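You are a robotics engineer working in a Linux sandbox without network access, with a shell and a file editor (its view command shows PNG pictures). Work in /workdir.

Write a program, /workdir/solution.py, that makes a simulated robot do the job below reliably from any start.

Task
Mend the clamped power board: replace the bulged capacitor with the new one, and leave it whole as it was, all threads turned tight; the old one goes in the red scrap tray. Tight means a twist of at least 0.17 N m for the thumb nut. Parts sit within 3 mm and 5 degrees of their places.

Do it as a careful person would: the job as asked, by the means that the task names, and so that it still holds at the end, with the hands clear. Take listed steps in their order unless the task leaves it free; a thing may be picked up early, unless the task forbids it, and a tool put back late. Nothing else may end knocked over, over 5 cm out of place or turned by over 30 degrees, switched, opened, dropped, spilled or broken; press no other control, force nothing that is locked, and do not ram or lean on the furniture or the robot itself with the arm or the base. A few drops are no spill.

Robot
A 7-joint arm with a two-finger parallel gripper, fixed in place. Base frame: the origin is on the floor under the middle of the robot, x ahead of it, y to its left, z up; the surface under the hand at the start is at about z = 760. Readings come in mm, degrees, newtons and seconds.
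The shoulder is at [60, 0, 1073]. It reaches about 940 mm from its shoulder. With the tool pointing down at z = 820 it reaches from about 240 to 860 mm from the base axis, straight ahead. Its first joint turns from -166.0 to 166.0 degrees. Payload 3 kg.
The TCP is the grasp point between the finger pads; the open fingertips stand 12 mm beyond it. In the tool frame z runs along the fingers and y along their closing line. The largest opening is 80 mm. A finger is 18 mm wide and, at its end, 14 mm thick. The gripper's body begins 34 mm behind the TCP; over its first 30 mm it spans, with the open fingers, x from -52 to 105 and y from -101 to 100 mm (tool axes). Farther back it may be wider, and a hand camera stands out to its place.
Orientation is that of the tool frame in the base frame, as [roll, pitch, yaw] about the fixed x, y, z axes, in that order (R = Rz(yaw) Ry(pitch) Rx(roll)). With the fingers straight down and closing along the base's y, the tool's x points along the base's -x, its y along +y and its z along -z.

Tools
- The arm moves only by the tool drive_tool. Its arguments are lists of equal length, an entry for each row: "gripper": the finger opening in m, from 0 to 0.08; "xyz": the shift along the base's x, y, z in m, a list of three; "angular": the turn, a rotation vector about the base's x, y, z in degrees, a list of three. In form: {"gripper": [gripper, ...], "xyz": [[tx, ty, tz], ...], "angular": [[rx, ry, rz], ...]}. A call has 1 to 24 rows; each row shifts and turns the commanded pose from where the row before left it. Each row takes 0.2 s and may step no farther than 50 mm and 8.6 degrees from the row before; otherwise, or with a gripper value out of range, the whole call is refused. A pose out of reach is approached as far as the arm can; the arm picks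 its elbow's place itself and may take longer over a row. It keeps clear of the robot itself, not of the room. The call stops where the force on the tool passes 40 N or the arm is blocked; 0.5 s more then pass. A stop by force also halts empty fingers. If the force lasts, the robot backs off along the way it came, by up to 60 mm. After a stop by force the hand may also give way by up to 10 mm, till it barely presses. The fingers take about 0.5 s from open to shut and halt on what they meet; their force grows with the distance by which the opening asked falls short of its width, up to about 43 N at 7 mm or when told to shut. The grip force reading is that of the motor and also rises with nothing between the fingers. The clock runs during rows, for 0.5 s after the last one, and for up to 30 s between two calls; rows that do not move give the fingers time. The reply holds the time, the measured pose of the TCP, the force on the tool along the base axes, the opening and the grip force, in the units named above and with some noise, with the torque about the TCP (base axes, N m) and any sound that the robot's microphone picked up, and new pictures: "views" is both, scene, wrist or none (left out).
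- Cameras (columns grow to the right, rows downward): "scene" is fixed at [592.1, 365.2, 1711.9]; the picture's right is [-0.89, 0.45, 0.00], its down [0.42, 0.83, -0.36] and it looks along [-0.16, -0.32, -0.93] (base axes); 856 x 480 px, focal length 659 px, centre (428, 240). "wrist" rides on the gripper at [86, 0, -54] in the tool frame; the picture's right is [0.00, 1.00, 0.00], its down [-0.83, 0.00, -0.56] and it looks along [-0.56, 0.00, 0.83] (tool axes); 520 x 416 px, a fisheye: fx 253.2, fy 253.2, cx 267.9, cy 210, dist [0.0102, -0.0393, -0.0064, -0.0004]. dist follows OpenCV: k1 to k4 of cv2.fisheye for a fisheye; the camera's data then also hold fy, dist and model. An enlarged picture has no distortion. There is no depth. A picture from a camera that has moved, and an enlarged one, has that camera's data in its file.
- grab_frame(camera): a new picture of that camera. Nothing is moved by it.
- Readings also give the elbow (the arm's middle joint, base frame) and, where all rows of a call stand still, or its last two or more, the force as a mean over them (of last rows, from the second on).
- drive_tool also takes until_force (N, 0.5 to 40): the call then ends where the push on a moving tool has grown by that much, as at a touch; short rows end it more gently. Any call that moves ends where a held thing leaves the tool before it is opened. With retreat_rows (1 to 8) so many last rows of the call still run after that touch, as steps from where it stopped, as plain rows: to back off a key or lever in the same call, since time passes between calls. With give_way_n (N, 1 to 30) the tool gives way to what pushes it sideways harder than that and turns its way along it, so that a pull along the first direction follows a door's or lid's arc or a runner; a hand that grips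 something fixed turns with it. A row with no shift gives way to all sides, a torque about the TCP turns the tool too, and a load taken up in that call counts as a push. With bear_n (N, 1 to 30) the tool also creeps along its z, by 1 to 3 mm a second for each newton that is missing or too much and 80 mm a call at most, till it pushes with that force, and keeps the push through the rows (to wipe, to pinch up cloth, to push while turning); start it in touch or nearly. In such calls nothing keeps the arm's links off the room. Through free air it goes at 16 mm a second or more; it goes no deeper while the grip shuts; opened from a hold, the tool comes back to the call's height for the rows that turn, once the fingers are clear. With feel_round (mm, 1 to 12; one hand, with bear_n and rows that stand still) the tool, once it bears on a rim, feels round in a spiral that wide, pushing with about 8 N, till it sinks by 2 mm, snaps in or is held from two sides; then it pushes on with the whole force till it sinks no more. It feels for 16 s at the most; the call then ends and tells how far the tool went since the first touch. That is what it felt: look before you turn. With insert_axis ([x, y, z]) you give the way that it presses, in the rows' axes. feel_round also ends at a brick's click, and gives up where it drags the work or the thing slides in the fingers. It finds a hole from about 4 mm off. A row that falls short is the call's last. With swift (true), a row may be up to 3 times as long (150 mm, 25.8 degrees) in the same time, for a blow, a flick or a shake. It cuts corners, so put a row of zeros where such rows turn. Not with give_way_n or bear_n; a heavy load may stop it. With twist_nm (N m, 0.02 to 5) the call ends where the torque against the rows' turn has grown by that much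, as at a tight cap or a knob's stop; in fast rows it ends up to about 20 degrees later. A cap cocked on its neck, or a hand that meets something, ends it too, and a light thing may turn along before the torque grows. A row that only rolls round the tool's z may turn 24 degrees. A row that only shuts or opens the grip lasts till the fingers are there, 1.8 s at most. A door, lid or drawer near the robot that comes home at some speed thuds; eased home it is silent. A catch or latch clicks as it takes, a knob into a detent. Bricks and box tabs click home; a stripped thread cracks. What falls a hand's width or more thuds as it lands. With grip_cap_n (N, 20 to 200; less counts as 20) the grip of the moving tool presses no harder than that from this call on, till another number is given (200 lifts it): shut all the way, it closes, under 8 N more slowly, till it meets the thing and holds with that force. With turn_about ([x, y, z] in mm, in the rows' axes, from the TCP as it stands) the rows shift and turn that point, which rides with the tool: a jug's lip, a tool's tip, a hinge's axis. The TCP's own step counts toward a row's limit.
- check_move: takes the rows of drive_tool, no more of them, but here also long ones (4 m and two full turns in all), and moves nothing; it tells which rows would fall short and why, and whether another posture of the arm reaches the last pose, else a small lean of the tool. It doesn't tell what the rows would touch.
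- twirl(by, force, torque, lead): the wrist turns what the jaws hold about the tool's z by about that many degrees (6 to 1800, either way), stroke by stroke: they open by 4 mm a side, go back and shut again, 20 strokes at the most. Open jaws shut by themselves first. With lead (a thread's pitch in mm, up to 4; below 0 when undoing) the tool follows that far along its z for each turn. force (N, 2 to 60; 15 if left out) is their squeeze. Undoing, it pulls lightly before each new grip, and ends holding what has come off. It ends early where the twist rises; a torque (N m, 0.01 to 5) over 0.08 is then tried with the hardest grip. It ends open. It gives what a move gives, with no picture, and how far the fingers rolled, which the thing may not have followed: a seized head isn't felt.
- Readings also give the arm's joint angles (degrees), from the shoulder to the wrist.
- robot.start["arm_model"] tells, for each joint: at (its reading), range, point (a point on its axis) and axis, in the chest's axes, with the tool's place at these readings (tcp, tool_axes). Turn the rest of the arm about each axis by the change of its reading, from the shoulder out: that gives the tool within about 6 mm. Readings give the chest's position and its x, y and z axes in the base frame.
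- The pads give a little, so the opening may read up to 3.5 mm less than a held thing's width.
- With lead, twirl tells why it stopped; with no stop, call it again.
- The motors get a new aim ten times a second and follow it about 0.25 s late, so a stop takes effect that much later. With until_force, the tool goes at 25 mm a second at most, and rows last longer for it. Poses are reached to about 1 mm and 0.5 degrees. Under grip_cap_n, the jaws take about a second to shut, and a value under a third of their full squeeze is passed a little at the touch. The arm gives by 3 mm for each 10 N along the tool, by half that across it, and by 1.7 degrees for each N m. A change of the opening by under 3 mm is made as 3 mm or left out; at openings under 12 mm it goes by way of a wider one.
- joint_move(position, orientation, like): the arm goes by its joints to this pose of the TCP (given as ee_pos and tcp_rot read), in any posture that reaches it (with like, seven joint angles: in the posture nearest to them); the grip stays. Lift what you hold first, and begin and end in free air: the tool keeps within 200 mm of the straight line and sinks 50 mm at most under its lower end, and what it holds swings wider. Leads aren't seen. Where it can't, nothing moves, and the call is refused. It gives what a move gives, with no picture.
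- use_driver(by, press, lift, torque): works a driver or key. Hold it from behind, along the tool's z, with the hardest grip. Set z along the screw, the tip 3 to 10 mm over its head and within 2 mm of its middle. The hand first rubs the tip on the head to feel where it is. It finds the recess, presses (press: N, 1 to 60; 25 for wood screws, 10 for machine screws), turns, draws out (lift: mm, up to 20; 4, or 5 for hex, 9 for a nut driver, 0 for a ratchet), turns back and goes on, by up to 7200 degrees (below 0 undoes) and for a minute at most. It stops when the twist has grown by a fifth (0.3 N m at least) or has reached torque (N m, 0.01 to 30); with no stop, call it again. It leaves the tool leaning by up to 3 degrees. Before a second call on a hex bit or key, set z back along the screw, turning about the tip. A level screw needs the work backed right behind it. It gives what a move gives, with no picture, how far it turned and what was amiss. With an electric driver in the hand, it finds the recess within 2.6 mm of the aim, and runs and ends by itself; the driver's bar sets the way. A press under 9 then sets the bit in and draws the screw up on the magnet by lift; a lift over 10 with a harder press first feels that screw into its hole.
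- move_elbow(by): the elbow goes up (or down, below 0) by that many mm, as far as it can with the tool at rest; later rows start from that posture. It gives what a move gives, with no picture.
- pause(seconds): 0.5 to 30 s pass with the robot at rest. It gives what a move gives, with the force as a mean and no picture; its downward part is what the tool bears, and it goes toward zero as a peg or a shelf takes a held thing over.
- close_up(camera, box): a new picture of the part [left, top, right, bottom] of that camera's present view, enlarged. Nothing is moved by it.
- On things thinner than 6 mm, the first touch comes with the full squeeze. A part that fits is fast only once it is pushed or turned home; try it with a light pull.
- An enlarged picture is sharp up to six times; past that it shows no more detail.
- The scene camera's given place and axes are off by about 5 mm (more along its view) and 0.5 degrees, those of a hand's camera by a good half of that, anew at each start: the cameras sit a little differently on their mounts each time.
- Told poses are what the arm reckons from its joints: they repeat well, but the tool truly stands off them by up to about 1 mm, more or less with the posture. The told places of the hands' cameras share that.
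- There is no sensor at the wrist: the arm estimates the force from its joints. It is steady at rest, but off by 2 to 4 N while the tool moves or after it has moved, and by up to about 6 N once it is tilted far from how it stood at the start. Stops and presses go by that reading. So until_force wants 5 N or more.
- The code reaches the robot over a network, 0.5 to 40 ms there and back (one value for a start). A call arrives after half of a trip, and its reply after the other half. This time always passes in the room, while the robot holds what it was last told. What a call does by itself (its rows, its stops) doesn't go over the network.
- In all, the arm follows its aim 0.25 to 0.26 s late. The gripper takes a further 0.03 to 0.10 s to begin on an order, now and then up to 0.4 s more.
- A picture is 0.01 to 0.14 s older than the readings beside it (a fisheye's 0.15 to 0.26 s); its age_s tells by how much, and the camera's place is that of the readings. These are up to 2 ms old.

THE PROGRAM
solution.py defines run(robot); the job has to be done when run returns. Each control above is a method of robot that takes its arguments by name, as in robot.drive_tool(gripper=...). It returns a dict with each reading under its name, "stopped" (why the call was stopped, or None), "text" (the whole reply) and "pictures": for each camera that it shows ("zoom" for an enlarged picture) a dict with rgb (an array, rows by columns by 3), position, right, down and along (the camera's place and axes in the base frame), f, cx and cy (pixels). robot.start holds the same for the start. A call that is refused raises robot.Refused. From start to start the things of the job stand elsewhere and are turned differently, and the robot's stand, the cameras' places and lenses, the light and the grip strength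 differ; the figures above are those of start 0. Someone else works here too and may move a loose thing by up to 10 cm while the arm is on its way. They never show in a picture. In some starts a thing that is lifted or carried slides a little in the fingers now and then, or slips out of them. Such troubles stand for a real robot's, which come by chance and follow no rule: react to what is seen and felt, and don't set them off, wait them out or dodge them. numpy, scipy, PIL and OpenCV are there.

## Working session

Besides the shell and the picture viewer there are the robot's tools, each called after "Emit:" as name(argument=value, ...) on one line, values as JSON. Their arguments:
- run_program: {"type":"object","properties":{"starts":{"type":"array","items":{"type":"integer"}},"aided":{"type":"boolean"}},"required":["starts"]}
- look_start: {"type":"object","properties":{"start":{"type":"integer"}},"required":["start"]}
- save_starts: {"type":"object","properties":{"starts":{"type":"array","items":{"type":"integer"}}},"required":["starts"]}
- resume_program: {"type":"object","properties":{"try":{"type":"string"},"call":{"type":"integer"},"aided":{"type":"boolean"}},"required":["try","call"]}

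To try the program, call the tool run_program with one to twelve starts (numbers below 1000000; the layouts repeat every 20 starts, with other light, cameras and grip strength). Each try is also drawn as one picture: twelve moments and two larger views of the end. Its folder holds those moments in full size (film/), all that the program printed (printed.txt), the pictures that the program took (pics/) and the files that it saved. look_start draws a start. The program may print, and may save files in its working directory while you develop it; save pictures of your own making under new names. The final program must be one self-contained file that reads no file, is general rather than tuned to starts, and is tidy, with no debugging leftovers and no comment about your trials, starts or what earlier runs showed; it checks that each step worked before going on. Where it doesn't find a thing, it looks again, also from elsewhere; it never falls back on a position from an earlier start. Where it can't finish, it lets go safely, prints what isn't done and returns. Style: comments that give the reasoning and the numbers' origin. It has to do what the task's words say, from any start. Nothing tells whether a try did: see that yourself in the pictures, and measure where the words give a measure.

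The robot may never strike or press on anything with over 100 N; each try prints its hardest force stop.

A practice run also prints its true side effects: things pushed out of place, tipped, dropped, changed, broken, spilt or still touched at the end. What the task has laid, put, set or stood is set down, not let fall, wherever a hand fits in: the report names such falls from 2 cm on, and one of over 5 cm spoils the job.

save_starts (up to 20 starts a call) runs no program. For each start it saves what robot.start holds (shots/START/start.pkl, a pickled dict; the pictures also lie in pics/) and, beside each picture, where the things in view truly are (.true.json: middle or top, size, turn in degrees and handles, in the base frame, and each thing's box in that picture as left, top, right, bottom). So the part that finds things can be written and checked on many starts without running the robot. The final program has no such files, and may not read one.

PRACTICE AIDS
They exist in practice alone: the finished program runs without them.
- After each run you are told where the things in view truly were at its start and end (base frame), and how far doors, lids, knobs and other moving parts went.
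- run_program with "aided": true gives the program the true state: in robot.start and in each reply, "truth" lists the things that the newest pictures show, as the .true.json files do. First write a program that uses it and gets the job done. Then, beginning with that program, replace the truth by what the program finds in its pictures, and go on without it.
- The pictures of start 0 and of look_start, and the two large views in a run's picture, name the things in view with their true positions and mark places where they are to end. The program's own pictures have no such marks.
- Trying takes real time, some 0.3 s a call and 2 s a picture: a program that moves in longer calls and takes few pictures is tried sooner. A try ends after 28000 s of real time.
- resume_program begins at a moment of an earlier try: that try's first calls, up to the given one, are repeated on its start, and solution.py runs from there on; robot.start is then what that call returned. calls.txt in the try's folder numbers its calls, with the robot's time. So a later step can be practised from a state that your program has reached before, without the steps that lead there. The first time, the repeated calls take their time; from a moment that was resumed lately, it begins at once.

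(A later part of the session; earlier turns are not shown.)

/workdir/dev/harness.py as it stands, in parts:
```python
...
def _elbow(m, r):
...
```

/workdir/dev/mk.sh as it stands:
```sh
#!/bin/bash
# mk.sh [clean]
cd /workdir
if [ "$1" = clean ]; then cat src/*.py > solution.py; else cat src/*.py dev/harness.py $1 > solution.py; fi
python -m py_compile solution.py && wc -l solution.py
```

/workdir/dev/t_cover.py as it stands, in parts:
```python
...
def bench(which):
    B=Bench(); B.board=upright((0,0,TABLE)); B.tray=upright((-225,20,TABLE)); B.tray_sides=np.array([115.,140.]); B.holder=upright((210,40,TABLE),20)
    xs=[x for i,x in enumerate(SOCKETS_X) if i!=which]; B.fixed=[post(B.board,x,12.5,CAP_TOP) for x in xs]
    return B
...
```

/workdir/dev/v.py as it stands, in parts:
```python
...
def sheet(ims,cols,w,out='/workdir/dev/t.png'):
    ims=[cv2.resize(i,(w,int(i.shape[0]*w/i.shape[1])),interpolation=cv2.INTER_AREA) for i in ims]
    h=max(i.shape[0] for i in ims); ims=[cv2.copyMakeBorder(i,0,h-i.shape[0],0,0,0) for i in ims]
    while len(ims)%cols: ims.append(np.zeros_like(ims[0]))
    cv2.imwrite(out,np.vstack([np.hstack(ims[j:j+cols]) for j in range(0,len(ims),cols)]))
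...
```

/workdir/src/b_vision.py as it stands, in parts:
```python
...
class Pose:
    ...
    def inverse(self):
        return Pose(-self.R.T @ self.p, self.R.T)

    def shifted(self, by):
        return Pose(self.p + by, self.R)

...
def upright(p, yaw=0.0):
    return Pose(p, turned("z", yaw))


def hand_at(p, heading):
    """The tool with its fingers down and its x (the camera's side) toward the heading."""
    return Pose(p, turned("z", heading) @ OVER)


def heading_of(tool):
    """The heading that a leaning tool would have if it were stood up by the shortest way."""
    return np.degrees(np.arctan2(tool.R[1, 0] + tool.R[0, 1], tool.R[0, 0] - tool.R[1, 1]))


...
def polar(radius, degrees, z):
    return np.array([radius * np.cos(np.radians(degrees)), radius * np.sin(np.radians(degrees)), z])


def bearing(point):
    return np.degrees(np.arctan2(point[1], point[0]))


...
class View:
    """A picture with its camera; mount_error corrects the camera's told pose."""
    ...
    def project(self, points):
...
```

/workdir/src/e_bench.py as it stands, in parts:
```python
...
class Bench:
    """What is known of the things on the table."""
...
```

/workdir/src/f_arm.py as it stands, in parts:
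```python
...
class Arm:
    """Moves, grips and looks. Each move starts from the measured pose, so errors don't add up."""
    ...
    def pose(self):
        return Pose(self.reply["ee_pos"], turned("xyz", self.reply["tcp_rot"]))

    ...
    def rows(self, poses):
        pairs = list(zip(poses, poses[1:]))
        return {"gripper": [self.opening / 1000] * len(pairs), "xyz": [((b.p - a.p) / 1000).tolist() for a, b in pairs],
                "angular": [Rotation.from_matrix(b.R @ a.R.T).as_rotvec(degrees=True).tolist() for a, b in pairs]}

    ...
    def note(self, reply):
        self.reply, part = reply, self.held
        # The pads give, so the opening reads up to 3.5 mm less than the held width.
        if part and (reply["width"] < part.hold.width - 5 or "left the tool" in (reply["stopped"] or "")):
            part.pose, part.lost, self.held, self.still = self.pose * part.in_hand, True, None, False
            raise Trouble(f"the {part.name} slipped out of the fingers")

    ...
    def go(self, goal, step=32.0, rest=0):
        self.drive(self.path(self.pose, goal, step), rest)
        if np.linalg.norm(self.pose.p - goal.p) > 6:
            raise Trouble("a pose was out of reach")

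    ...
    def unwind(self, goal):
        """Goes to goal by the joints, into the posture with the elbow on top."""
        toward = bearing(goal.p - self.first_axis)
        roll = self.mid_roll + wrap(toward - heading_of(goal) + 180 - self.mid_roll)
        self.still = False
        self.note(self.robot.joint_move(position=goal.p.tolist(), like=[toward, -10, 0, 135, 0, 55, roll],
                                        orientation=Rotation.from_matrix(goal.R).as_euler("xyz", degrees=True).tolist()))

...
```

Emit:
run_program(starts=[17,19,20], aided=true)

```text
start 17: the program ran to its end; ended at 3 s after 3 calls; force stops 0; side effects: none; picture: runs/040_start17/film.png
truly, at the start (base frame, mm): hold-down bar middle [220.0, 560.0, 830.0], turned 0.0 degrees; new capacitor middle [414.0, 483.0, 785.0], turned 5.0 degrees; thumb nut middle [126.0, 560.0, 841.0], turned 0.0 degrees; thumb nut middle [314.0, 560.0, 841.0], turned 0.0 degrees; bulged capacitor middle [220.0, 560.0, 806.0], turned 0.0 degrees; scrap top [-5.0, 580.0, 764.0], turned 0.0 degrees; red scrap tray middle [-5.0, 580.0, 775.0], turned 0.0 degrees
truly, at the end (base frame, mm): hold-down bar middle [220.0, 560.0, 830.0], turned 0.0 degrees; new capacitor middle [414.0, 483.0, 785.0], turned 5.0 degrees; thumb nut middle [126.0, 560.0, 841.0], turned 0.0 degrees; thumb nut middle [314.0, 560.0, 841.0], turned 0.0 degrees; bulged capacitor middle [220.0, 560.0, 806.0], turned 0.0 degrees; scrap top [-5.0, 580.0, 764.0], turned 0.0 degrees; red scrap tray middle [-5.0, 580.0, 775.0], turned 0.0 degrees
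Stopped: it found no way there; nothing moved. Not done: take off the first nut; take off the second nut; lift off the bar; put the bulged capacitor in the tray; fit the new capacitor; put the bar back; tighten the first nut; tighten the second nut; see that the bulged capacitor is still in the tray.

start 19: the program ran to its end; ended at 1581 s after 478 calls; force stops 0; side effects: none; picture: runs/040_start19/film.png
truly, at the start (base frame, mm): hold-down bar middle [460.0, -270.0, 830.0], turned -90.0 degrees; new capacitor middle [496.0, -473.0, 785.0], turned -91.0 degrees; thumb nut middle [460.0, -176.0, 841.0], turned -90.0 degrees; thumb nut middle [460.0, -364.0, 841.0], turned -90.0 degrees; bulged capacitor middle [460.0, -270.0, 806.0], turned -90.0 degrees; scrap top [480.0, -45.0, 764.0], turned -90.0 degrees; red scrap tray middle [480.0, -45.0, 775.0], turned -90.0 degrees
truly, at the end (base frame, mm): hold-down bar middle [460.0, -270.0, 830.0], turned -90.0 degrees; new capacitor middle [460.0, -270.0, 806.0], turned -90.0 degrees; thumb nut middle [460.0, -176.0, 841.0], turned -149.0 degrees; thumb nut middle [460.0, -364.0, 841.0], turned 111.0 degrees; bulged capacitor middle [458.0, -46.0, 776.0], turned -90.0 degrees; scrap top [480.0, -45.0, 764.0], turned -90.0 degrees; red scrap tray middle [480.0, -45.0, 775.0], turned -90.0 degrees; small parts cabinet middle [705.0, -160.0, 884.0], turned 90.0 degrees
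Trying again: the bar slipped out of the fingers.
The board is mended.

start 20: the program ran to its end; ended at 1385 s after 523 calls; force stops 0; side effects: none; picture: runs/040_start20/film.png
truly, at the start (base frame, mm): hold-down bar middle [552.0, 99.0, 830.0], turned -45.0 degrees; new capacitor middle [749.0, 28.0, 785.0], turned -72.0 degrees; thumb nut middle [485.0, 165.0, 841.0], turned -45.0 degrees; thumb nut middle [618.0, 33.0, 841.0], turned -45.0 degrees; bulged capacitor middle [552.0, 99.0, 806.0], turned -45.0 degrees; scrap top [407.0, 272.0, 764.0], turned -45.0 degrees; small drawer marked SALVAGE middle [573.0, 434.0, 967.0], slid to 0.0 (shut 0.0, open 110.0); small drawer marked FEET middle [652.0, 355.0, 967.0], slid to 0.0 (shut 0.0, open 110.0); red scrap tray middle [407.0, 272.0, 775.0], turned -45.0 degrees; small parts cabinet middle [647.0, 350.0, 884.0], turned 135.0 degrees; small drawer marked RESISTORS middle [731.0, 276.0, 967.0], slid to 0.0 (shut 0.0, open 110.0)
truly, at the end (base frame, mm): hold-down bar middle [552.0, 98.0, 830.0], turned -45.0 degrees; new capacitor middle [552.0, 99.0, 806.0], turned -45.0 degrees; thumb nut middle [485.0, 165.0, 841.0], turned 72.0 degrees; thumb nut middle [618.0, 33.0, 841.0], turned 176.0 degrees; bulged capacitor middle [394.0, 256.0, 776.0], turned -45.0 degrees; scrap top [407.0, 272.0, 764.0], turned -45.0 degrees; red scrap tray middle [407.0, 272.0, 775.0], turned -45.0 degrees; small drawer marked SALVAGE middle [574.0, 438.0, 967.0], slid to 0.0 (shut 0.0, open 110.0); small drawer marked FEET middle [655.0, 361.0, 967.0], slid to 0.0 (shut 0.0, open 110.0); small parts cabinet middle [650.0, 356.0, 884.0], turned 137.0 degrees; small drawer marked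 RESISTORS middle [737.0, 285.0, 967.0], slid to 0.0 (shut 0.0, open 110.0)
truly, parts that move: small drawer marked SALVAGE slides from 0 (shut) to 110 (open) mm: 0 at the start, 0 to 0 on the way, 0 at the end; small drawer marked FEET slides from 0 (shut) to 110 (open) mm: 0 at the start, 0 to 0 on the way, 0 at the end; small drawer marked RESISTORS slides from 0 (shut) to 110 (open) mm: 0 at the start, 0 to 0 on the way, 0 at the end
Trying again: the bar slipped out of the fingers.
The board is mended.
```

```bash
cd /workdir && cat > dev/elb.py <<'EOF'
import re,sys,glob
for f in sorted(glob.glob('/workdir/runs/%s*/log.txt'%sys.argv[1])):
    last=None; out=[]; gmin=(999,0); emax=0
    for l in open(f):
        m=re.match(r'(\d+) t\d+ (\S+) \((\S+) (\S+) (\S+)\|(\S+) .* q7 (.*) E(\S+) g(\S+)',l)
        if not m: continue
        e,g=float(m[8]),float(m[9])
        if g>0: gmin=min(gmin,(g,int(m[1])))
        emax=max(emax,abs(e))
        if last is None or abs(e-last)>35 or (0<g<70): out.append('%s %s (%.0f %.0f %.0f|%.0f) q7 %s E%+.0f g%.0f'%(m[1],m[2].split('<')[0]+'<'+m[2].split('<')[-1],*map(float,m.groups()[2:6]),m[7].split(',')[-1].strip(' ]'),e,g)); last=e
    print(f.split('/')[-2],'min gap',gmin,'max side',emax)
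    if len(sys.argv)>2: print('\n'.join(out[:int(sys.argv[2])]))
EOF
python dev/elb.py 040_start20 45;  python dev/elb.py 040_start19 22; cat runs/040_start17/log.txt | tail -4 | cut -c1-200
```

```text
040_start20 min gap (111.0, 205) max side 278.0
1 shift<survey (398 226 1090|180) q7 33.8 E+1 g0
55 go<take_off (94 0 111|-90) q7 -51.4 E+39 g230
60 twirl<take_off (94 -1 91|91) q7 -204.5 E-74 g250
82 go<find (201 -9 112|-90) q7 -46.3 E-15 g254
93 twirl<take_off (-94 -1 91|90) q7 -183.4 E-66 g258
103 shift<take_off (-94 -1 122|120) q7 -199.7 E-150 g264
105 go<take_off (-45 -84 115|-66) q7 -67.9 E+29 g321
107 shift<take_off (-39 -95 33|-90) q7 -73.0 E+79 g287
113 shift<find (-39 -95 112|-90) q7 -32.3 E-14 g342
118 go<remember (-0 -15 280|-90) q7 -23.9 E-62 g352
122 go<take_off (5 1 113|0) q7 -142.4 E+70 g229
132 shift<take_off (185 -95 36|0) q7 -177.5 E+125 g265
139 go<find (181 -95 112|-90) q7 -91.6 E+181 g268
147 go<scrap (1 0 112|180) q7 11.2 E+246 g194
177 go<find (-223 2 113|20) q7 -158.3 E+187 g233
181 go<find (-223 2 113|-169) q7 22.0 E+272 g224
186 go<remember (1 -16 280|-90) q7 -65.8 E+185 g321
190 go<find (187 84 112|-90) q7 -70.6 E+137 g133
235 go<remember (-0 -15 280|-90) q7 -64.0 E+177 g323
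263 go<find (176 -82 112|-10) q7 -158.7 E+108 g275
267 go<find (175 -82 112|160) q7 16.9 E+203 g252
271 go<lay_bar (179 -91 112|-90) q7 -87.5 E+153 g270
283 go<find (179 -91 112|-10) q7 -159.5 E+109 g281
287 go<find (179 -90 112|160) q7 15.6 E+205 g260
291 go<lay_bar (178 -100 112|-90) q7 -88.0 E+154 g276
305 go<find (180 -94 112|-10) q7 -160.5 E+109 g286
309 go<find (180 -94 112|160) q7 15.4 E+205 g263
313 go<lay_bar (180 -103 112|-90) q7 -88.7 E+153 g280
325 go<find (180 -104 113|-10) q7 -161.3 E+107 g293
329 go<find (180 -103 113|160) q7 13.7 E+208 g270
333 go<lay_bar (181 -92 111|-90) q7 -87.5 E+156 g271
347 go<find (181 -100 111|-10) q7 -160.9 E+110 g288
351 go<find (181 -99 112|160) q7 15.0 E+208 g265
386 go<find (1 2 145|-90) q7 -65.2 E+152 g225
427 twirl<screw_on (94 -0 95|89) q7 96.3 E+219 g184
436 twirl<screw_on (94 -1 89|-112) q7 -54.1 E+165 g189
491 twirl<screw_on (-94 -1 94|-91) q7 -52.2 E+112 g224
523 shift<let_go (-222 -4 265|-90) q7 -37.4 E+185 g326
040_start19 min gap (206.0, 189) max side 259.0
1 shift<survey (398 99 1091|180) q7 16.1 E+1 g0
55 go<take_off (95 -0 111|-90) q7 -52.1 E+39 g229
60 twirl<take_off (93 -0 91|91) q7 -202.7 E-75 g250
79 go<take_off (199 -49 115|-45) q7 -93.6 E-17 g288
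108 twirl<take_off (-95 -0 95|72) q7 -169.6 E-54 g256
120 go<take_off (-94 -1 95|120) q7 -208.0 E-91 g259
122 twirl<take_off (-95 -1 97|87) q7 -184.2 E-48 g261
129 shift<take_off (-96 -0 125|115) q7 -201.3 E-111 g266
133 shift<take_off (-140 -96 34|-135) q7 61.8 E-61 g347
141 shift<find (-141 -96 112|-135) q7 51.1 E-116 g355
142 go<find (-139 -96 112|-90) q7 14.5 E-168 g353
150 go<take_off (6 0 112|0) q7 -80.4 E-229 g261
167 go<find (220 -105 112|-90) q7 -23.7 E-169 g375
175 go<scrap (-0 0 113|0) q7 -80.5 E-224 g262
183 go<scrap (-224 22 179|-90) q7 22.0 E-147 g263
187 go<scrap (-225 22 130|-0) q7 -53.9 E-211 g231
195 go<find (-225 22 112|-90) q7 25.5 E-127 g233
203 go<find (-225 2 112|20) q7 -71.9 E-222 g243
207 go<find (-224 1 112|100) q7 -148.1 E-258 g241
211 go<remember (-0 -16 280|-90) q7 -9.6 E-154 g358
233 go<plug_in (1 1 131|-0) q7 -84.6 E-197 g267
248 go<find (1 1 112|-90) q7 -3.0 E-130 g262
      TRUTH red scrap tray(-5 580 775|0 t0)
2 !!! REFUSED joint_move unwind<find_board<survey it found no way there; nothing moved
3 t3 shift<let_go (-158.5 372.8 1114.3|-179.9 r0.1 p-0.2) F [0.0, 0.0, 0.0] w 80.2 0.1 q7 93.3 E+178 g0  
mount [0. 0. 0. 0. 0. 0.] board None spot None cpu 2.490763102
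```

```bash
cd /workdir && cat > dev/x_exp.py <<'EOF'

def run(robot):
    a = Arm(robot); m = robot.start['arm_model']; _st['job'] = type('J', (), dict(bench=Bench())); board = _st['job'].bench.board = upright((552, 99, 760), -45)
    def show(t):
        r = a.reply
        print(t, r['time'], np.round(board.inverse()(r['ee_pos']), 1), np.round(r['joint angles']), _elbow(m, r), 'ez %.0f' % (r['elbow'][2] - 1073), r.get('stopped'), [l[:120] for l in r['text'].split('\n') if 'reach' in l or 'elbow ' in l])
    show('start')
    for by in (20, 100, 100): a.note(robot.move_elbow(by=by)); show('elbow %d' % by)
    for p, h in [((0,0,150),-90),((0,0,150),180),((-220,0,150),180),((-220,0,150),-90),((-220,0,150),20),((0,0,150),-90),((190,89,150),-90),((190,89,150),180)]:
        a.go(board * hand_at(p, h)); show('go')
    for by in (300, 100): a.note(robot.move_elbow(by=by)); show('elbow %d' % by)
    for p, h in [((190,89,150),-90),((190,89,150),20),((0,0,150),20)]:
        a.go(board * hand_at(p, h)); show('go')
    for by in (300, 100): a.note(robot.move_elbow(by=by)); show('elbow %d' % by)
    a.go(board * hand_at((0,-15,280), -90)); show('go')
    a.unwind(a.pose); show('unwind')
EOF
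dev/mk.sh dev/x_exp.py; sed -n '188,192p' runs/040_start20/calls.txt
```

```text
1679 solution.py
188 590.9 s grab_frame
189 591.2 s check_move
190 593.5 s drive_tool
191 594.5 s drive_tool
192 594.5 s close_up
```

Emit:
resume_program(try="040_start20", call=190, aided=true)

```text
start 20: the program crashed; ended at 594 s after 0 calls; force stops 0; side effects: none; picture: runs/041_start20/film.png
truly, at the start (base frame, mm): hold-down bar middle [552.0, 99.0, 830.0], turned -45.0 degrees; new capacitor middle [749.0, 28.0, 785.0], turned -72.0 degrees; thumb nut middle [485.0, 165.0, 841.0], turned -45.0 degrees; thumb nut middle [618.0, 33.0, 841.0], turned -45.0 degrees; bulged capacitor middle [552.0, 99.0, 806.0], turned -45.0 degrees; scrap top [407.0, 272.0, 764.0], turned -45.0 degrees; small drawer marked SALVAGE middle [573.0, 434.0, 967.0], slid to 0.0 (shut 0.0, open 110.0); small drawer marked FEET middle [652.0, 355.0, 967.0], slid to 0.0 (shut 0.0, open 110.0); red scrap tray middle [407.0, 272.0, 775.0], turned -45.0 degrees; small parts cabinet middle [647.0, 350.0, 884.0], turned 135.0 degrees; small drawer marked RESISTORS middle [731.0, 276.0, 967.0], slid to 0.0 (shut 0.0, open 110.0)
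truly, at the end (base frame, mm): hold-down bar middle [612.0, -95.0, 764.0], turned -45.0 degrees; new capacitor middle [749.0, 28.0, 785.0], turned -72.0 degrees; thumb nut middle [458.0, 59.0, 767.0], turned 98.0 degrees; thumb nut middle [687.0, -49.0, 767.0], turned 75.0 degrees; capacitor holder middle [749.0, 28.0, 768.0], turned -72.0 degrees; small drawer marked RESISTORS middle [731.0, 276.0, 967.0], slid to 0.0 (shut 0.0, open 110.0); small parts cabinet middle [647.0, 350.0, 884.0], turned 135.0 degrees; small drawer marked FEET middle [652.0, 355.0, 967.0], slid to 0.0 (shut 0.0, open 110.0); steel screw dish middle [962.0, 382.0, 772.0], turned 135.0 degrees; red scrap tray middle [407.0, 272.0, 775.0], turned -45.0 degrees
truly, parts that move: small drawer marked SALVAGE slides from 0 (shut) to 110 (open) mm: 0 at the start, 0 to 0 on the way, 0 at the end; small drawer marked FEET slides from 0 (shut) to 110 (open) mm: 0 at the start, 0 to 0 on the way, 0 at the end; small drawer marked RESISTORS slides from 0 (shut) to 110 (open) mm: 0 at the start, 0 to 0 on the way, 0 at the end
Traceback (most recent call last):
  File "solution.py", line 1666, in run
    a = Arm(robot); m = robot.start['arm_model']; _st['job'] = type('J', (), dict(bench=Bench())); board = _st['job'].bench.board = upright((552, 99, 760), -45)
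  File "solution.py", line 743, in __init__
    self.lens = View(robot.start["pictures"]["wrist"])
                     ~~~~~~~~~~~~~~~~~~~~~~~^^^^^^^^^
KeyError: 'wrist'
```

```bash
cd /workdir && sed -i 's/^    a = Arm(robot); m = robot.start\[.arm_model.\];/    robot.start["pictures"] = robot.grab_frame(camera="wrist")["pictures"]; a = Arm(robot); m = robot.start["arm_model"];/' dev/x_exp.py && dev/mk.sh dev/x_exp.py
```

```text
1679 solution.py
```

Emit:
resume_program(try="040_start20", call=190, aided=true)

```text
start 20: the program ran to its end; ended at 636 s after 21 calls; force stops 0; side effects: none; picture: runs/042_start20/film.png
truly, at the start (base frame, mm): hold-down bar middle [552.0, 99.0, 830.0], turned -45.0 degrees; new capacitor middle [749.0, 28.0, 785.0], turned -72.0 degrees; thumb nut middle [485.0, 165.0, 841.0], turned -45.0 degrees; thumb nut middle [618.0, 33.0, 841.0], turned -45.0 degrees; bulged capacitor middle [552.0, 99.0, 806.0], turned -45.0 degrees; scrap top [407.0, 272.0, 764.0], turned -45.0 degrees; small drawer marked SALVAGE middle [573.0, 434.0, 967.0], slid to 0.0 (shut 0.0, open 110.0); small drawer marked FEET middle [652.0, 355.0, 967.0], slid to 0.0 (shut 0.0, open 110.0); red scrap tray middle [407.0, 272.0, 775.0], turned -45.0 degrees; small parts cabinet middle [647.0, 350.0, 884.0], turned 135.0 degrees; small drawer marked RESISTORS middle [731.0, 276.0, 967.0], slid to 0.0 (shut 0.0, open 110.0)
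truly, at the end (base frame, mm): hold-down bar middle [612.0, -95.0, 764.0], turned -45.0 degrees; new capacitor middle [749.0, 28.0, 785.0], turned -72.0 degrees; thumb nut middle [458.0, 59.0, 767.0], turned 98.0 degrees; thumb nut middle [687.0, -49.0, 767.0], turned 75.0 degrees; bulged capacitor middle [394.0, 256.0, 776.0], turned -45.0 degrees; scrap top [407.0, 272.0, 764.0], turned -45.0 degrees; small drawer marked RESISTORS middle [731.0, 276.0, 967.0], slid to 0.0 (shut 0.0, open 110.0); small drawer marked FEET middle [652.0, 355.0, 967.0], slid to 0.0 (shut 0.0, open 110.0); small parts cabinet middle [647.0, 350.0, 884.0], turned 135.0 degrees; capacitor holder middle [749.0, 28.0, 768.0], turned -72.0 degrees; small drawer marked SALVAGE middle [573.0, 434.0, 967.0], slid to 0.0 (shut 0.0, open 110.0); red scrap tray middle [407.0, 272.0, 775.0], turned -45.0 degrees
truly, parts that move: small drawer marked SALVAGE slides from 0 (shut) to 110 (open) mm: 0 at the start, 0 to 0 on the way, 0 at the end; small drawer marked FEET slides from 0 (shut) to 110 (open) mm: 0 at the start, 0 to 0 on the way, 0 at the end; small drawer marked RESISTORS slides from 0 (shut) to 110 (open) mm: 0 at the start, 0 to 0 on the way, 0 at the end
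start 593.5 [188.   84.5 112.1] [-133.  -58.  121.   91.   54.   64.  -71.] E+137 g133 ez 134 None []
elbow 20 594.6 [187.9  84.9 112.9] [-137.  -52.  128.   92.   46.   59.  -67.] E+118 g138 ez 154 None []
elbow 100 595.9 [187.9  85.1 112.4] [-155.  -41.  152.   94.   23.   51.  -56.] E+59 g153 ez 190 None ['out of reach, approached as far as the arm can: row 1']
elbow 100 596.9 [187.9  84.8 112.1] [-162.  -39.  162.   94.   15.   49.  -51.] E+38 g158 ez 197 None ['out of reach, approached as far as the arm can: row 1']
go 598.8 [ -0.2   0.2 150. ] [-116.  -11.  128.  136.   14.   37.  -44.] E+44 g252 ez 300 None []
go 601.7 [  0.6   0.1 150. ] [-103.  -17.  115.  136.   24.   40.   40.] E+76 g245 ez 292 None []
go 603.6 [-220.6    0.8  150.3] [-79.  11. 114. 151. -18.  34.  95.] E-53 g274 ez 317 None []
go 606.5 [-219.2   -0.6  150.1] [-66.  23.  99. 150. -37.  40.  18.] E-120 g271 ez 296 None []
go 609.8 [-220.5    0.1  149.9] [-60.  45.  94. 147. -59.  56. -76.] E-219 g261 ez 225 None []
go 613.1 [ -0.4   1.  150.6] [-65.  30.  76. 134. -42.  47.  -4.] E-140 g274 ez 263 None []
go 615.0 [189.6  88.5 149.5] [-41.  51.  56.  90. -46.  64. -18.] E-122 g214 ez 161 None []
go 618.0 [189.7  88.5 149.4] [-31.  43.  42.  92. -33.  58.  66.] E-88 g207 ez 189 None []
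elbow 300 619.5 [188.4  88.8 149.7] [-5. 35.  9. 93. -7. 52. 51.] E-17 g190 ez 213 None ['out of reach, approached as far as the arm can: row 1']
elbow 100 620.3 [188.8  88.5 150. ] [-5. 35.  9. 93. -7. 52. 51.] E-18 g190 ez 213 None ['out of reach, approached as far as the arm can: row 1']
go 623.2 [190.5  89.2 149.3] [-17.  37.  23.  93. -18.  54. -32.] E-46 g197 ez 207 None []
go 626.5 [190.1  89.  150.4] [ -30.   43.   41.   91.  -32.   58. -135.] E-85 g206 ez 190 None []
go 628.4 [ -0.1  -0.7 149.1] [ -48.   13.   58.  136.  -19.   38. -130.] E-57 g270 ez 297 None []
elbow 300 629.6 [  0.1   0.4 149.2] [ -30.    9.   41.  136.  -10.   37. -136.] E-31 g266 ez 302 None ['out of reach, approached as far as the arm can: row 1']
elbow 100 630.4 [  0.1   0.3 149.1] [ -30.    9.   41.  136.  -10.   37. -136.] E-31 g266 ez 302 None ['out of reach, approached as far as the arm can: row 1']
go 633.7 [ -0.3 -15.4 280.7] [-29. -10.  39. 133.   8.  55. -41.] E+35 g344 ez 322 None []
unwind 635.6 [ -0.6 -15.7 281. ] [ 10.  -8.   1. 133.   0.  55. -35.] E+0 g348 ez 325 None []
```

```bash
cd /workdir && grep -l "passed its limit" runs/*/log.txt | tr '\n' ' '; echo; grep -h -B3 "passed its limit" runs/03[3-7]*/log.txt | grep -v "TRUTH\|FIT\|close_up" | cut -c1-260 | head -12; grep -h " twirl" runs/04*/log.txt runs/03[4-7]*/log.txt | grep -o "F \[[^]]*\]" | tr -d 'F[],' | awk '{f=sqrt($1*$1+$2*$2); print int(f)}' | sort -n | uniq -c | tail -8
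```

```text
runs/018_start4/log.txt runs/028_start11/log.txt runs/029_start11/log.txt runs/034_start11/log.txt 
392 t1102 go<settle<turn_nut<screw_on (-93.2 0.4 89.8|-91.5 r0.0 p-0.0) F [1.3, -0.8, 0.5] w 38.8 0.1 q7 16.3  
393 t1103 go<settle<turn_nut<screw_on (-94.1 -0.5 89.9|-92.0 r0.0 p0.0) F [0.2, 0.4, 0.4] w 38.8 0.0 q7 16.8  
394 t1104 go<settle<turn_nut<screw_on (-94.1 -0.5 89.9|-92.0 r0.0 p0.0) F [0.4, 0.4, 0.4] w 38.8 0.0 q7 16.8  
395 t1122 twirl<turn_nut<screw_on (-92.8 -0.2 88.6|157.6 r0.0 p-0.2) F [4.0, 1.9, -2.2] w 21.8 23.8 q7 [49.4, -2.4, -70.8, 161.3, -6.1, 19.6, 96.7] {'fingers rolled': 241.0} the force on the tool passed its limit at 40 N (the readings are from after the stop);
     97 0
    133 1
     55 2
      4 3
      1 4
```

```bash
cd /workdir && cat > dev/x_exp.py <<'EOF'

def run(robot):
    a = Arm(robot); m = robot.start["arm_model"]; _st['job'] = type('J', (), dict(bench=Bench())); board = _st['job'].bench.board = upright((220, 560, 760), 0)
    def show(t):
        r = a.reply
        print(t, r['time'], np.round(r['ee_pos']), np.round(r['joint angles']), _elbow(m, r), r.get('stopped'), [l[:120] for l in r['text'].split('\n') if 'reach' in l or 'elbow ' in l])
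    def attempt(t, f, *x):
        try: f(*x); show(t)
        except (Trouble, robot.Refused) as e: show(t + ' ' + str(e))
    attempt('in place', a.unwind, a.pose)
    attempt('out', a.go, a.pose.shifted(polar(60, bearing(a.pose.p - a.first_axis), 0)))
    attempt('elbow', lambda: a.note(robot.move_elbow(by=300)))
    attempt('in place', a.unwind, a.pose)
    attempt('goal', a.unwind, board * hand_at((0, -30, 330), -90))
    attempt('goal', a.go, board * hand_at((0, -30, 330), -90))
    attempt('in place', a.unwind, a.pose)
EOF
dev/mk.sh dev/x_exp.py
```

```text
1679 solution.py
```

Emit:
run_program(starts=[17], aided=true)

```text
start 17: the program ran to its end; ended at 6 s after 7 calls; force stops 0; side effects: none; picture: runs/043_start17/film.png
truly, at the start (base frame, mm): hold-down bar middle [220.0, 560.0, 830.0], turned 0.0 degrees; new capacitor middle [414.0, 483.0, 785.0], turned 5.0 degrees; thumb nut middle [126.0, 560.0, 841.0], turned 0.0 degrees; thumb nut middle [314.0, 560.0, 841.0], turned 0.0 degrees; bulged capacitor middle [220.0, 560.0, 806.0], turned 0.0 degrees; scrap top [-5.0, 580.0, 764.0], turned 0.0 degrees; red scrap tray middle [-5.0, 580.0, 775.0], turned 0.0 degrees
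truly, at the end (base frame, mm): hold-down bar middle [220.0, 560.0, 830.0], turned 0.0 degrees; new capacitor middle [414.0, 483.0, 785.0], turned 5.0 degrees; thumb nut middle [126.0, 560.0, 841.0], turned 0.0 degrees; thumb nut middle [314.0, 560.0, 841.0], turned 0.0 degrees; bulged capacitor middle [220.0, 560.0, 806.0], turned 0.0 degrees; scrap top [-5.0, 580.0, 764.0], turned 0.0 degrees; red scrap tray middle [-5.0, 580.0, 775.0], turned 0.0 degrees; small parts cabinet middle [110.0, 805.0, 884.0], turned 180.0 degrees
in place it found no way there; nothing moved 0.0 [-158.  373. 1114.] [ 56. -40.  53. 133.  32.  76.  93.] E+178 g545 None []
out 1.6 [-190.  425. 1114.] [ 31. -52.  68. 121.  48.  86.  84.] E+220 g513 None []
elbow 2.4 [-189.  424. 1114.] [ 31. -52.  68. 121.  48.  86.  84.] E+221 g513 None ['out of reach, approached as far as the arm can: row 1']
in place it found no way there; nothing moved 2.4 [-189.  424. 1114.] [ 31. -52.  68. 121.  48.  86.  84.] E+221 g513 None ['out of reach, approached as far as the arm can: row 1']
goal it found no way there; nothing moved 2.4 [-189.  424. 1114.] [ 31. -52.  68. 121.  48.  86.  84.] E+221 g513 None ['out of reach, approached as far as the arm can: row 1']
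goal a pose was out of reach 5.7 [  19.  478. 1102.] [-10. -88.  60. 121.  71. 114.  -2.] E+256 g430 None ["out of reach, approached as far as the arm can: row 8 (row 8: the arm would meet the robot's body; short by 26.0 mm and "]
in place it found no way there; nothing moved 5.7 [  19.  478. 1102.] [-10. -88.  60. 121.  71. 114.  -2.] E+256 g430 None ["out of reach, approached as far as the arm can: row 8 (row 8: the arm would meet the robot's body; short by 26.0 mm and "]
```

View /workdir/runs/043_start17/film.png

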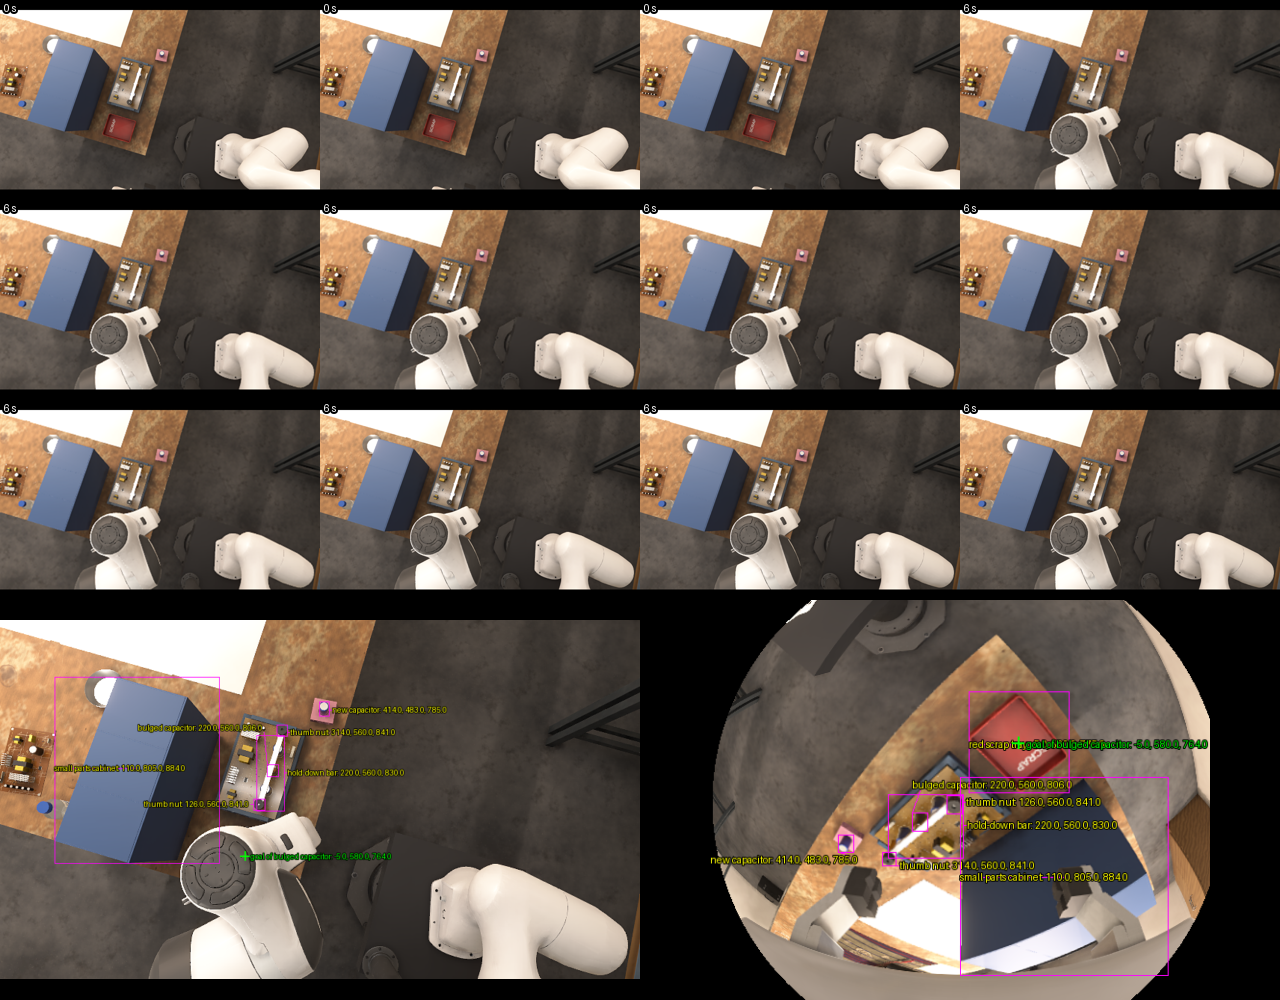

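```bash
cd /workdir && ls -d runs/*start17 runs/*start37; for r in runs/0[12]*start17 runs/0[12]*start37; do echo $r; tail -1 $r/printed.txt | cut -c1-100; grep -m3 " twirl" $r/log.txt | cut -c1-200; done; grep -n "def find_board" -A28 src_old_018/*.py | grep -n "go\|shift" | cut -c1-200
```

```text
runs/013_start37
runs/037_start17
runs/038_start17
runs/039_start17
runs/040_start17
runs/043_start17
runs/0[12]*start17
runs/013_start37
    TRUTH red scrap tray [-5.0, 580.0, 775.0] 0.0 0 [760.0, 790.0]
3:src_old_018/d_find.py-39-    its golden face, and by the bright bar that ends in two dark nuts."""tail: cannot open 'runs/0[12]*start17/printed.txt' for reading: No such file or directory
grep: runs/0[12]*start17/log.txt: No such file or directory
grep: runs/013_start37/log.txt: No such file or directory
```

```bash
cd /workdir && cat > dev/t.py <<'EOF'
exec(open('/workdir/dev/v.py').read())
ims=[]
for s in (17,1):
    d=pickle.load(open('/workdir/shots/%d/start.pkl'%s,'rb'))
    print(s,d['pictures']['scene']['position'],d['pictures']['scene']['along'])
    for k in ('scene','wrist'):
        im=np.ascontiguousarray(d['pictures'][k]['rgb'][:,:,::-1]); im=(255*(im/255.)**0.7).astype(np.uint8); ims.append(im)
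sheet(ims,2,700)
for s in range(20):
    d=pickle.load(open('/workdir/shots/%d/start.pkl'%s,'rb')); print(s,np.round(d['pictures']['scene']['position']),end='; ')
EOF
python dev/t.py; head -30 runs/013_start37/printed.txt | cut -c1-170 | grep -v TRUTH | head -12
```

```text
17 [  60.9  402.  1743.3] [ 0.13  0.04 -0.99]
1 [ 340.8  727.  2053.3] [-0.12 -0.32 -0.94]
0 [ 592.  365. 1712.]; 1 [ 341.  727. 2053.]; 2 [ 565.  274. 1749.]; 3 [ 639.  328. 1692.]; 4 [ 468. -104. 1735.]; 5 [ 373.  279. 1736.]; 6 [ 347.  326. 1735.]; 7 [ 440.  157. 1764.]; 8 [ 407. -189. 1708.]; 9 [ 418.   18. 1745.]; 10 [ 410.  284. 1752.]; 11 [ 145. -262. 1706.]; 12 [ 464.  385. 1726.]; 13 [ 712.  -45. 1709.]; 14 [ 594.   50. 1661.]; 15 [ 569.  312. 1746.]; 16 [ 633.  400. 1737.]; 17 [  61.  402. 1743.]; 18 [ 362.  347. 1694.]; 19 [ 177.  -25. 1694.]; go t 3.0 [219.8, 531.0, 1059.7] [-179.8, -0.2, -89.8] F [1.4, -0.6, 0.4] T [0.15, 0.26, 0.04] w 80.1 0.0 q7 -16.5 | 
go t 4.5 [220.6, 559.9, 929.5] [179.9, 0.1, -89.9] F [1.5, -0.2, -0.3] T [0.17, 0.25, 0.11] w 80.1 0.1 q7 -14.0 | 
go t 5.7 [220.7, 560.5, 879.6] [-180.0, 0.1, -89.9] F [1.3, 0.7, -0.8] T [0.03, 0.17, -0.03] w 80.1 0.1 q7 -13.0 | 
go t 7.1 [314.7, 560.4, 880.0] [179.9, 0.1, -89.9] F [1.6, -0.5, -1.0] T [0.01, 0.46, 0.03] w 80.1 0.0 q7 -21.9 | 
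go t 10.3 [313.6, 560.7, 879.6] [-179.8, 0.0, 0.3] F [0.1, -0.6, 0.2] T [-0.06, 0.06, 0.14] w 80.1 0.0 q7 -105.0 | 
go t 13.3 [314.5, 559.9, 880.2] [-180.0, 0.3, -90.1] F [1.4, -1.2, -0.3] T [0.09, 0.22, 0.15] w 80.1 0.1 q7 -22.0 | 
go t 16.4 [314.4, 560.7, 880.2] [179.9, -0.2, -180.0] F [1.5, 0.0, -0.1] T [-0.08, 0.31, 0.1] w 80.1 0.1 q7 61.0 | 
go t 18.2 [126.0, 559.9, 870.0] [179.9, -0.1, -179.9] F [1.1, -1.4, -1.1] T [0.12, 0.33, 0.13] w 80.1 0.0 q7 80.9 | 
go t 21.4 [126.2, 560.3, 920.0] [179.9, 0.0, -89.9] F [2.2, -1.6, -0.9] T [0.23, 0.44, 0.12] w 80.1 0.2 q7 -5.1 | 
go t 24.6 [126.4, 560.8, 880.9] [-179.9, 0.1, 0.0] F [1.8, 0.0, -0.3] T [0.06, 0.43, 0.09] w 80.1 0.1 q7 -89.9 | 
go t 27.5 [219.8, 560.3, 901.5] [179.7, 0.1, -89.9] F [1.6, -0.6, -0.8] T [0.05, 0.41, 0.19] w 80.1 0.1 q7 -15.8 | 
go t 29.4 [413.7, 483.4, 900.9] [179.8, 0.0, -90.1] F [2.5, -1.4, 0.0] T [0.1, 0.42, 0.11] w 80.1 0.0 q7 -37.1 | 
```

View /workdir/dev/t.png

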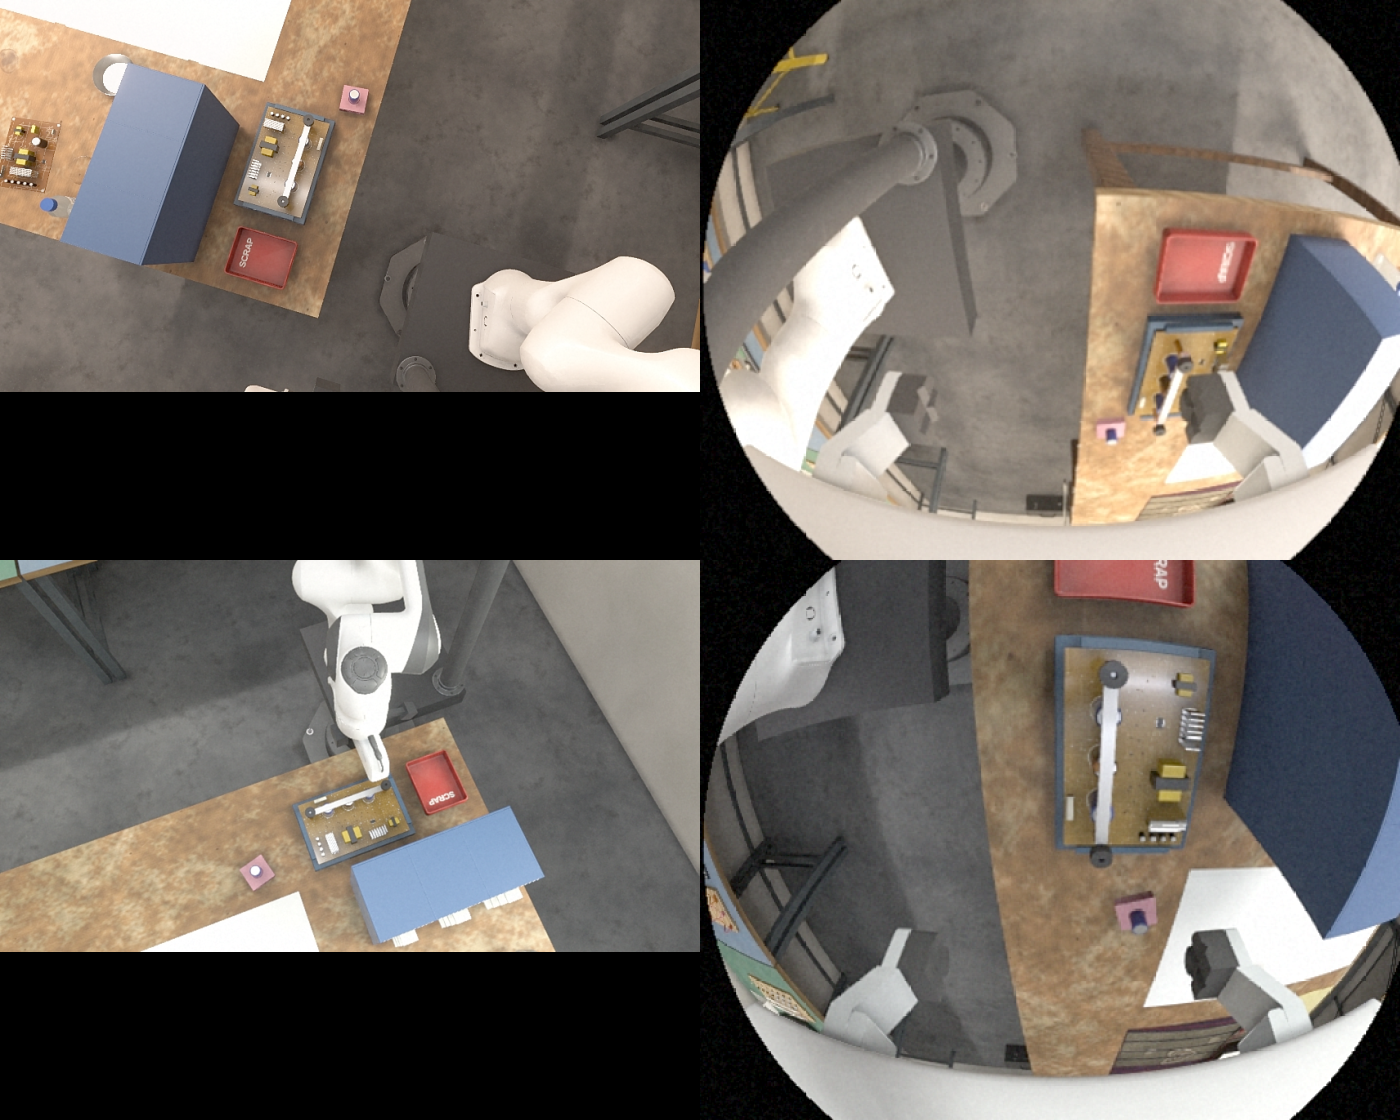

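```bash
cd /workdir && cat > dev/t.py <<'EOF'
exec(open('/workdir/dev/v.py').read())
def back(v,px,z):
    return least_squares(lambda p: v.project(np.array([*p,z]))-px,[0,200]).x
for s,px in ((17,(415*856/700,372*856/700)),(1,(447*856/700,(686-560)*856/700))):
    d=pickle.load(open('/workdir/shots/%d/start.pkl'%s,'rb')); v=View(d['pictures']['scene'])
    print(s,'foot',back(v,px,740), 'elbow',d['elbow'],'wrist',d['arm_model']['point'][5])
d=pickle.load(open('/workdir/shots/17/start.pkl','rb')); v=View(d['pictures']['wrist']); print('wrist view foot',back(v,((912-700)*520/700,153*520/700),740))
ims=[]
for s in range(20):
    d=pickle.load(open('/workdir/shots/%d/start.pkl'%s,'rb')); im=np.ascontiguousarray(d['pictures']['scene']['rgb'][:,:,::-1]); im=(255*(im/255.)**0.7).astype(np.uint8); cv2.putText(im,str(s),(10,50),0,1.6,(0,255,255),3); ims.append(im)
sheet(ims,5,320)
for s in range(40,60):
    d=pickle.load(open('/workdir/shots/%d/start.pkl'%s,'rb')); print(s,np.round(d['ee_pos']).astype(int).tolist(),np.round(d['joint angles'][:3]).astype(int).tolist(),end='; ')
EOF
python dev/t.py
```

```text
17 foot [-162.65  184.78] elbow [-86.1, -101.1, 1347.2] wrist [-152.6, 285.4, 248.3]
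1 foot [-142.78  183.78] elbow [32.0, -73.1, 1389.8] wrist [154.3, 285.4, 213.8]
wrist view foot [-162.16  174.38]
40 [543, -62, 1074] [-1, -10, -6]; 41 [326, 358, 1089] [56, -18, -2]; 42 [386, 213, 1061] [33, -27, 0]; 43 [420, -68, 1042] [-10, -30, -1]; 44 [429, -111, 1122] [-15, -31, -1]; 45 [344, 442, 1035] [57, -2, 0]; 46 [422, 183, 1141] [25, -27, 2]; 47 [387, 55, 1053] [18, -39, -8]; 48 [200, -331, 1088] [-64, -35, -3]; 49 [348, 337, 1060] [50, -17, -1]; 50 [403, 138, 1090] [20, -33, 2]; 51 [468, -114, 1060] [-11, -21, -4]; 52 [399, 35, 1115] [6, -40, 0]; 53 [411, 37, 1049] [5, -34, 1]; 54 [357, -200, 1052] [-29, -33, -4]; 55 [537, -6, 1060] [-1, -11, 0]; 56 [353, 435, 1059] [56, -3, 0]; 57 [100, 484, 1101] [70, -12, 15]; 58 [351, 284, 1137] [43, -27, 1]; 59 [160, -408, 1104] [-75, -24, -1]; 
```

View /workdir/dev/t.png

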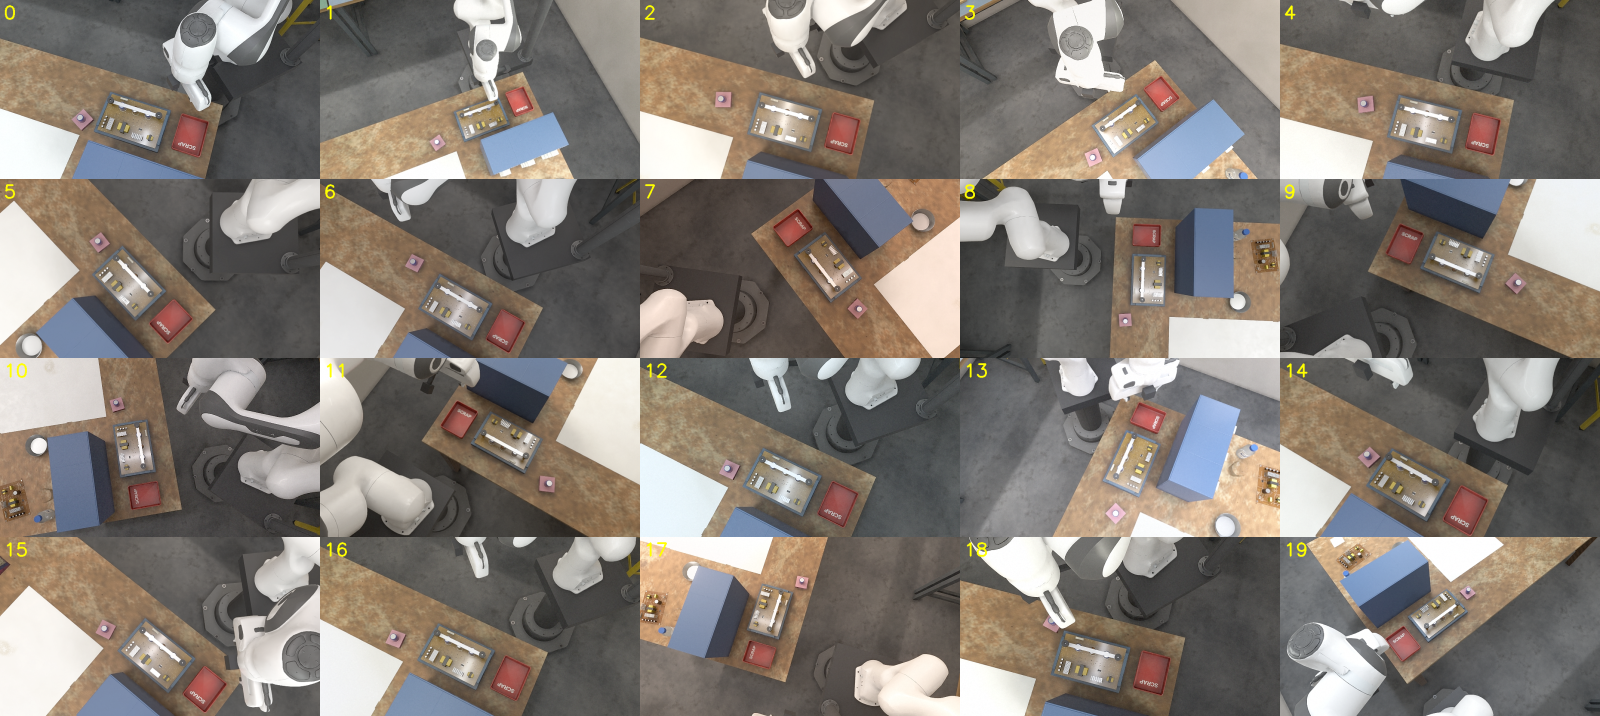

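```bash
cd /workdir && cat > dev/x_exp.py <<'EOF'

def run(robot):
    a = Arm(robot); m = robot.start["arm_model"]; _st['job'] = type('J', (), dict(bench=Bench())); board = _st['job'].bench.board = upright((220, 560, 760), 0)
    b0 = bearing(a.pose.p - a.first_axis); h0 = heading_of(a.pose); r0 = np.hypot(*(a.pose.p - a.first_axis)[:2]); z0 = a.pose.p[2]
    def at(r, b, z): return hand_at(a.first_axis + polar(r, b, z), h0 + b - b0)
    for sw, r, z in product((15, 30, 45), (60, 130, 200), (1250, 1350, 1450)):
        P = [at(r0, b0 + sw, z0), at(r, b0 + sw, z), at(r, b0 + sw - 50, z), at(r, 60, z), at(450, 60, 1100)]
        t = robot.check_move(**a.rows([a.pose, *P]))['text']
        print(sw, r, z, t[:150].replace('would fall short: ', '').replace('another posture of the arm reaches the last pose', ''))
EOF
dev/mk.sh dev/x_exp.py
```

```text
1672 solution.py
```

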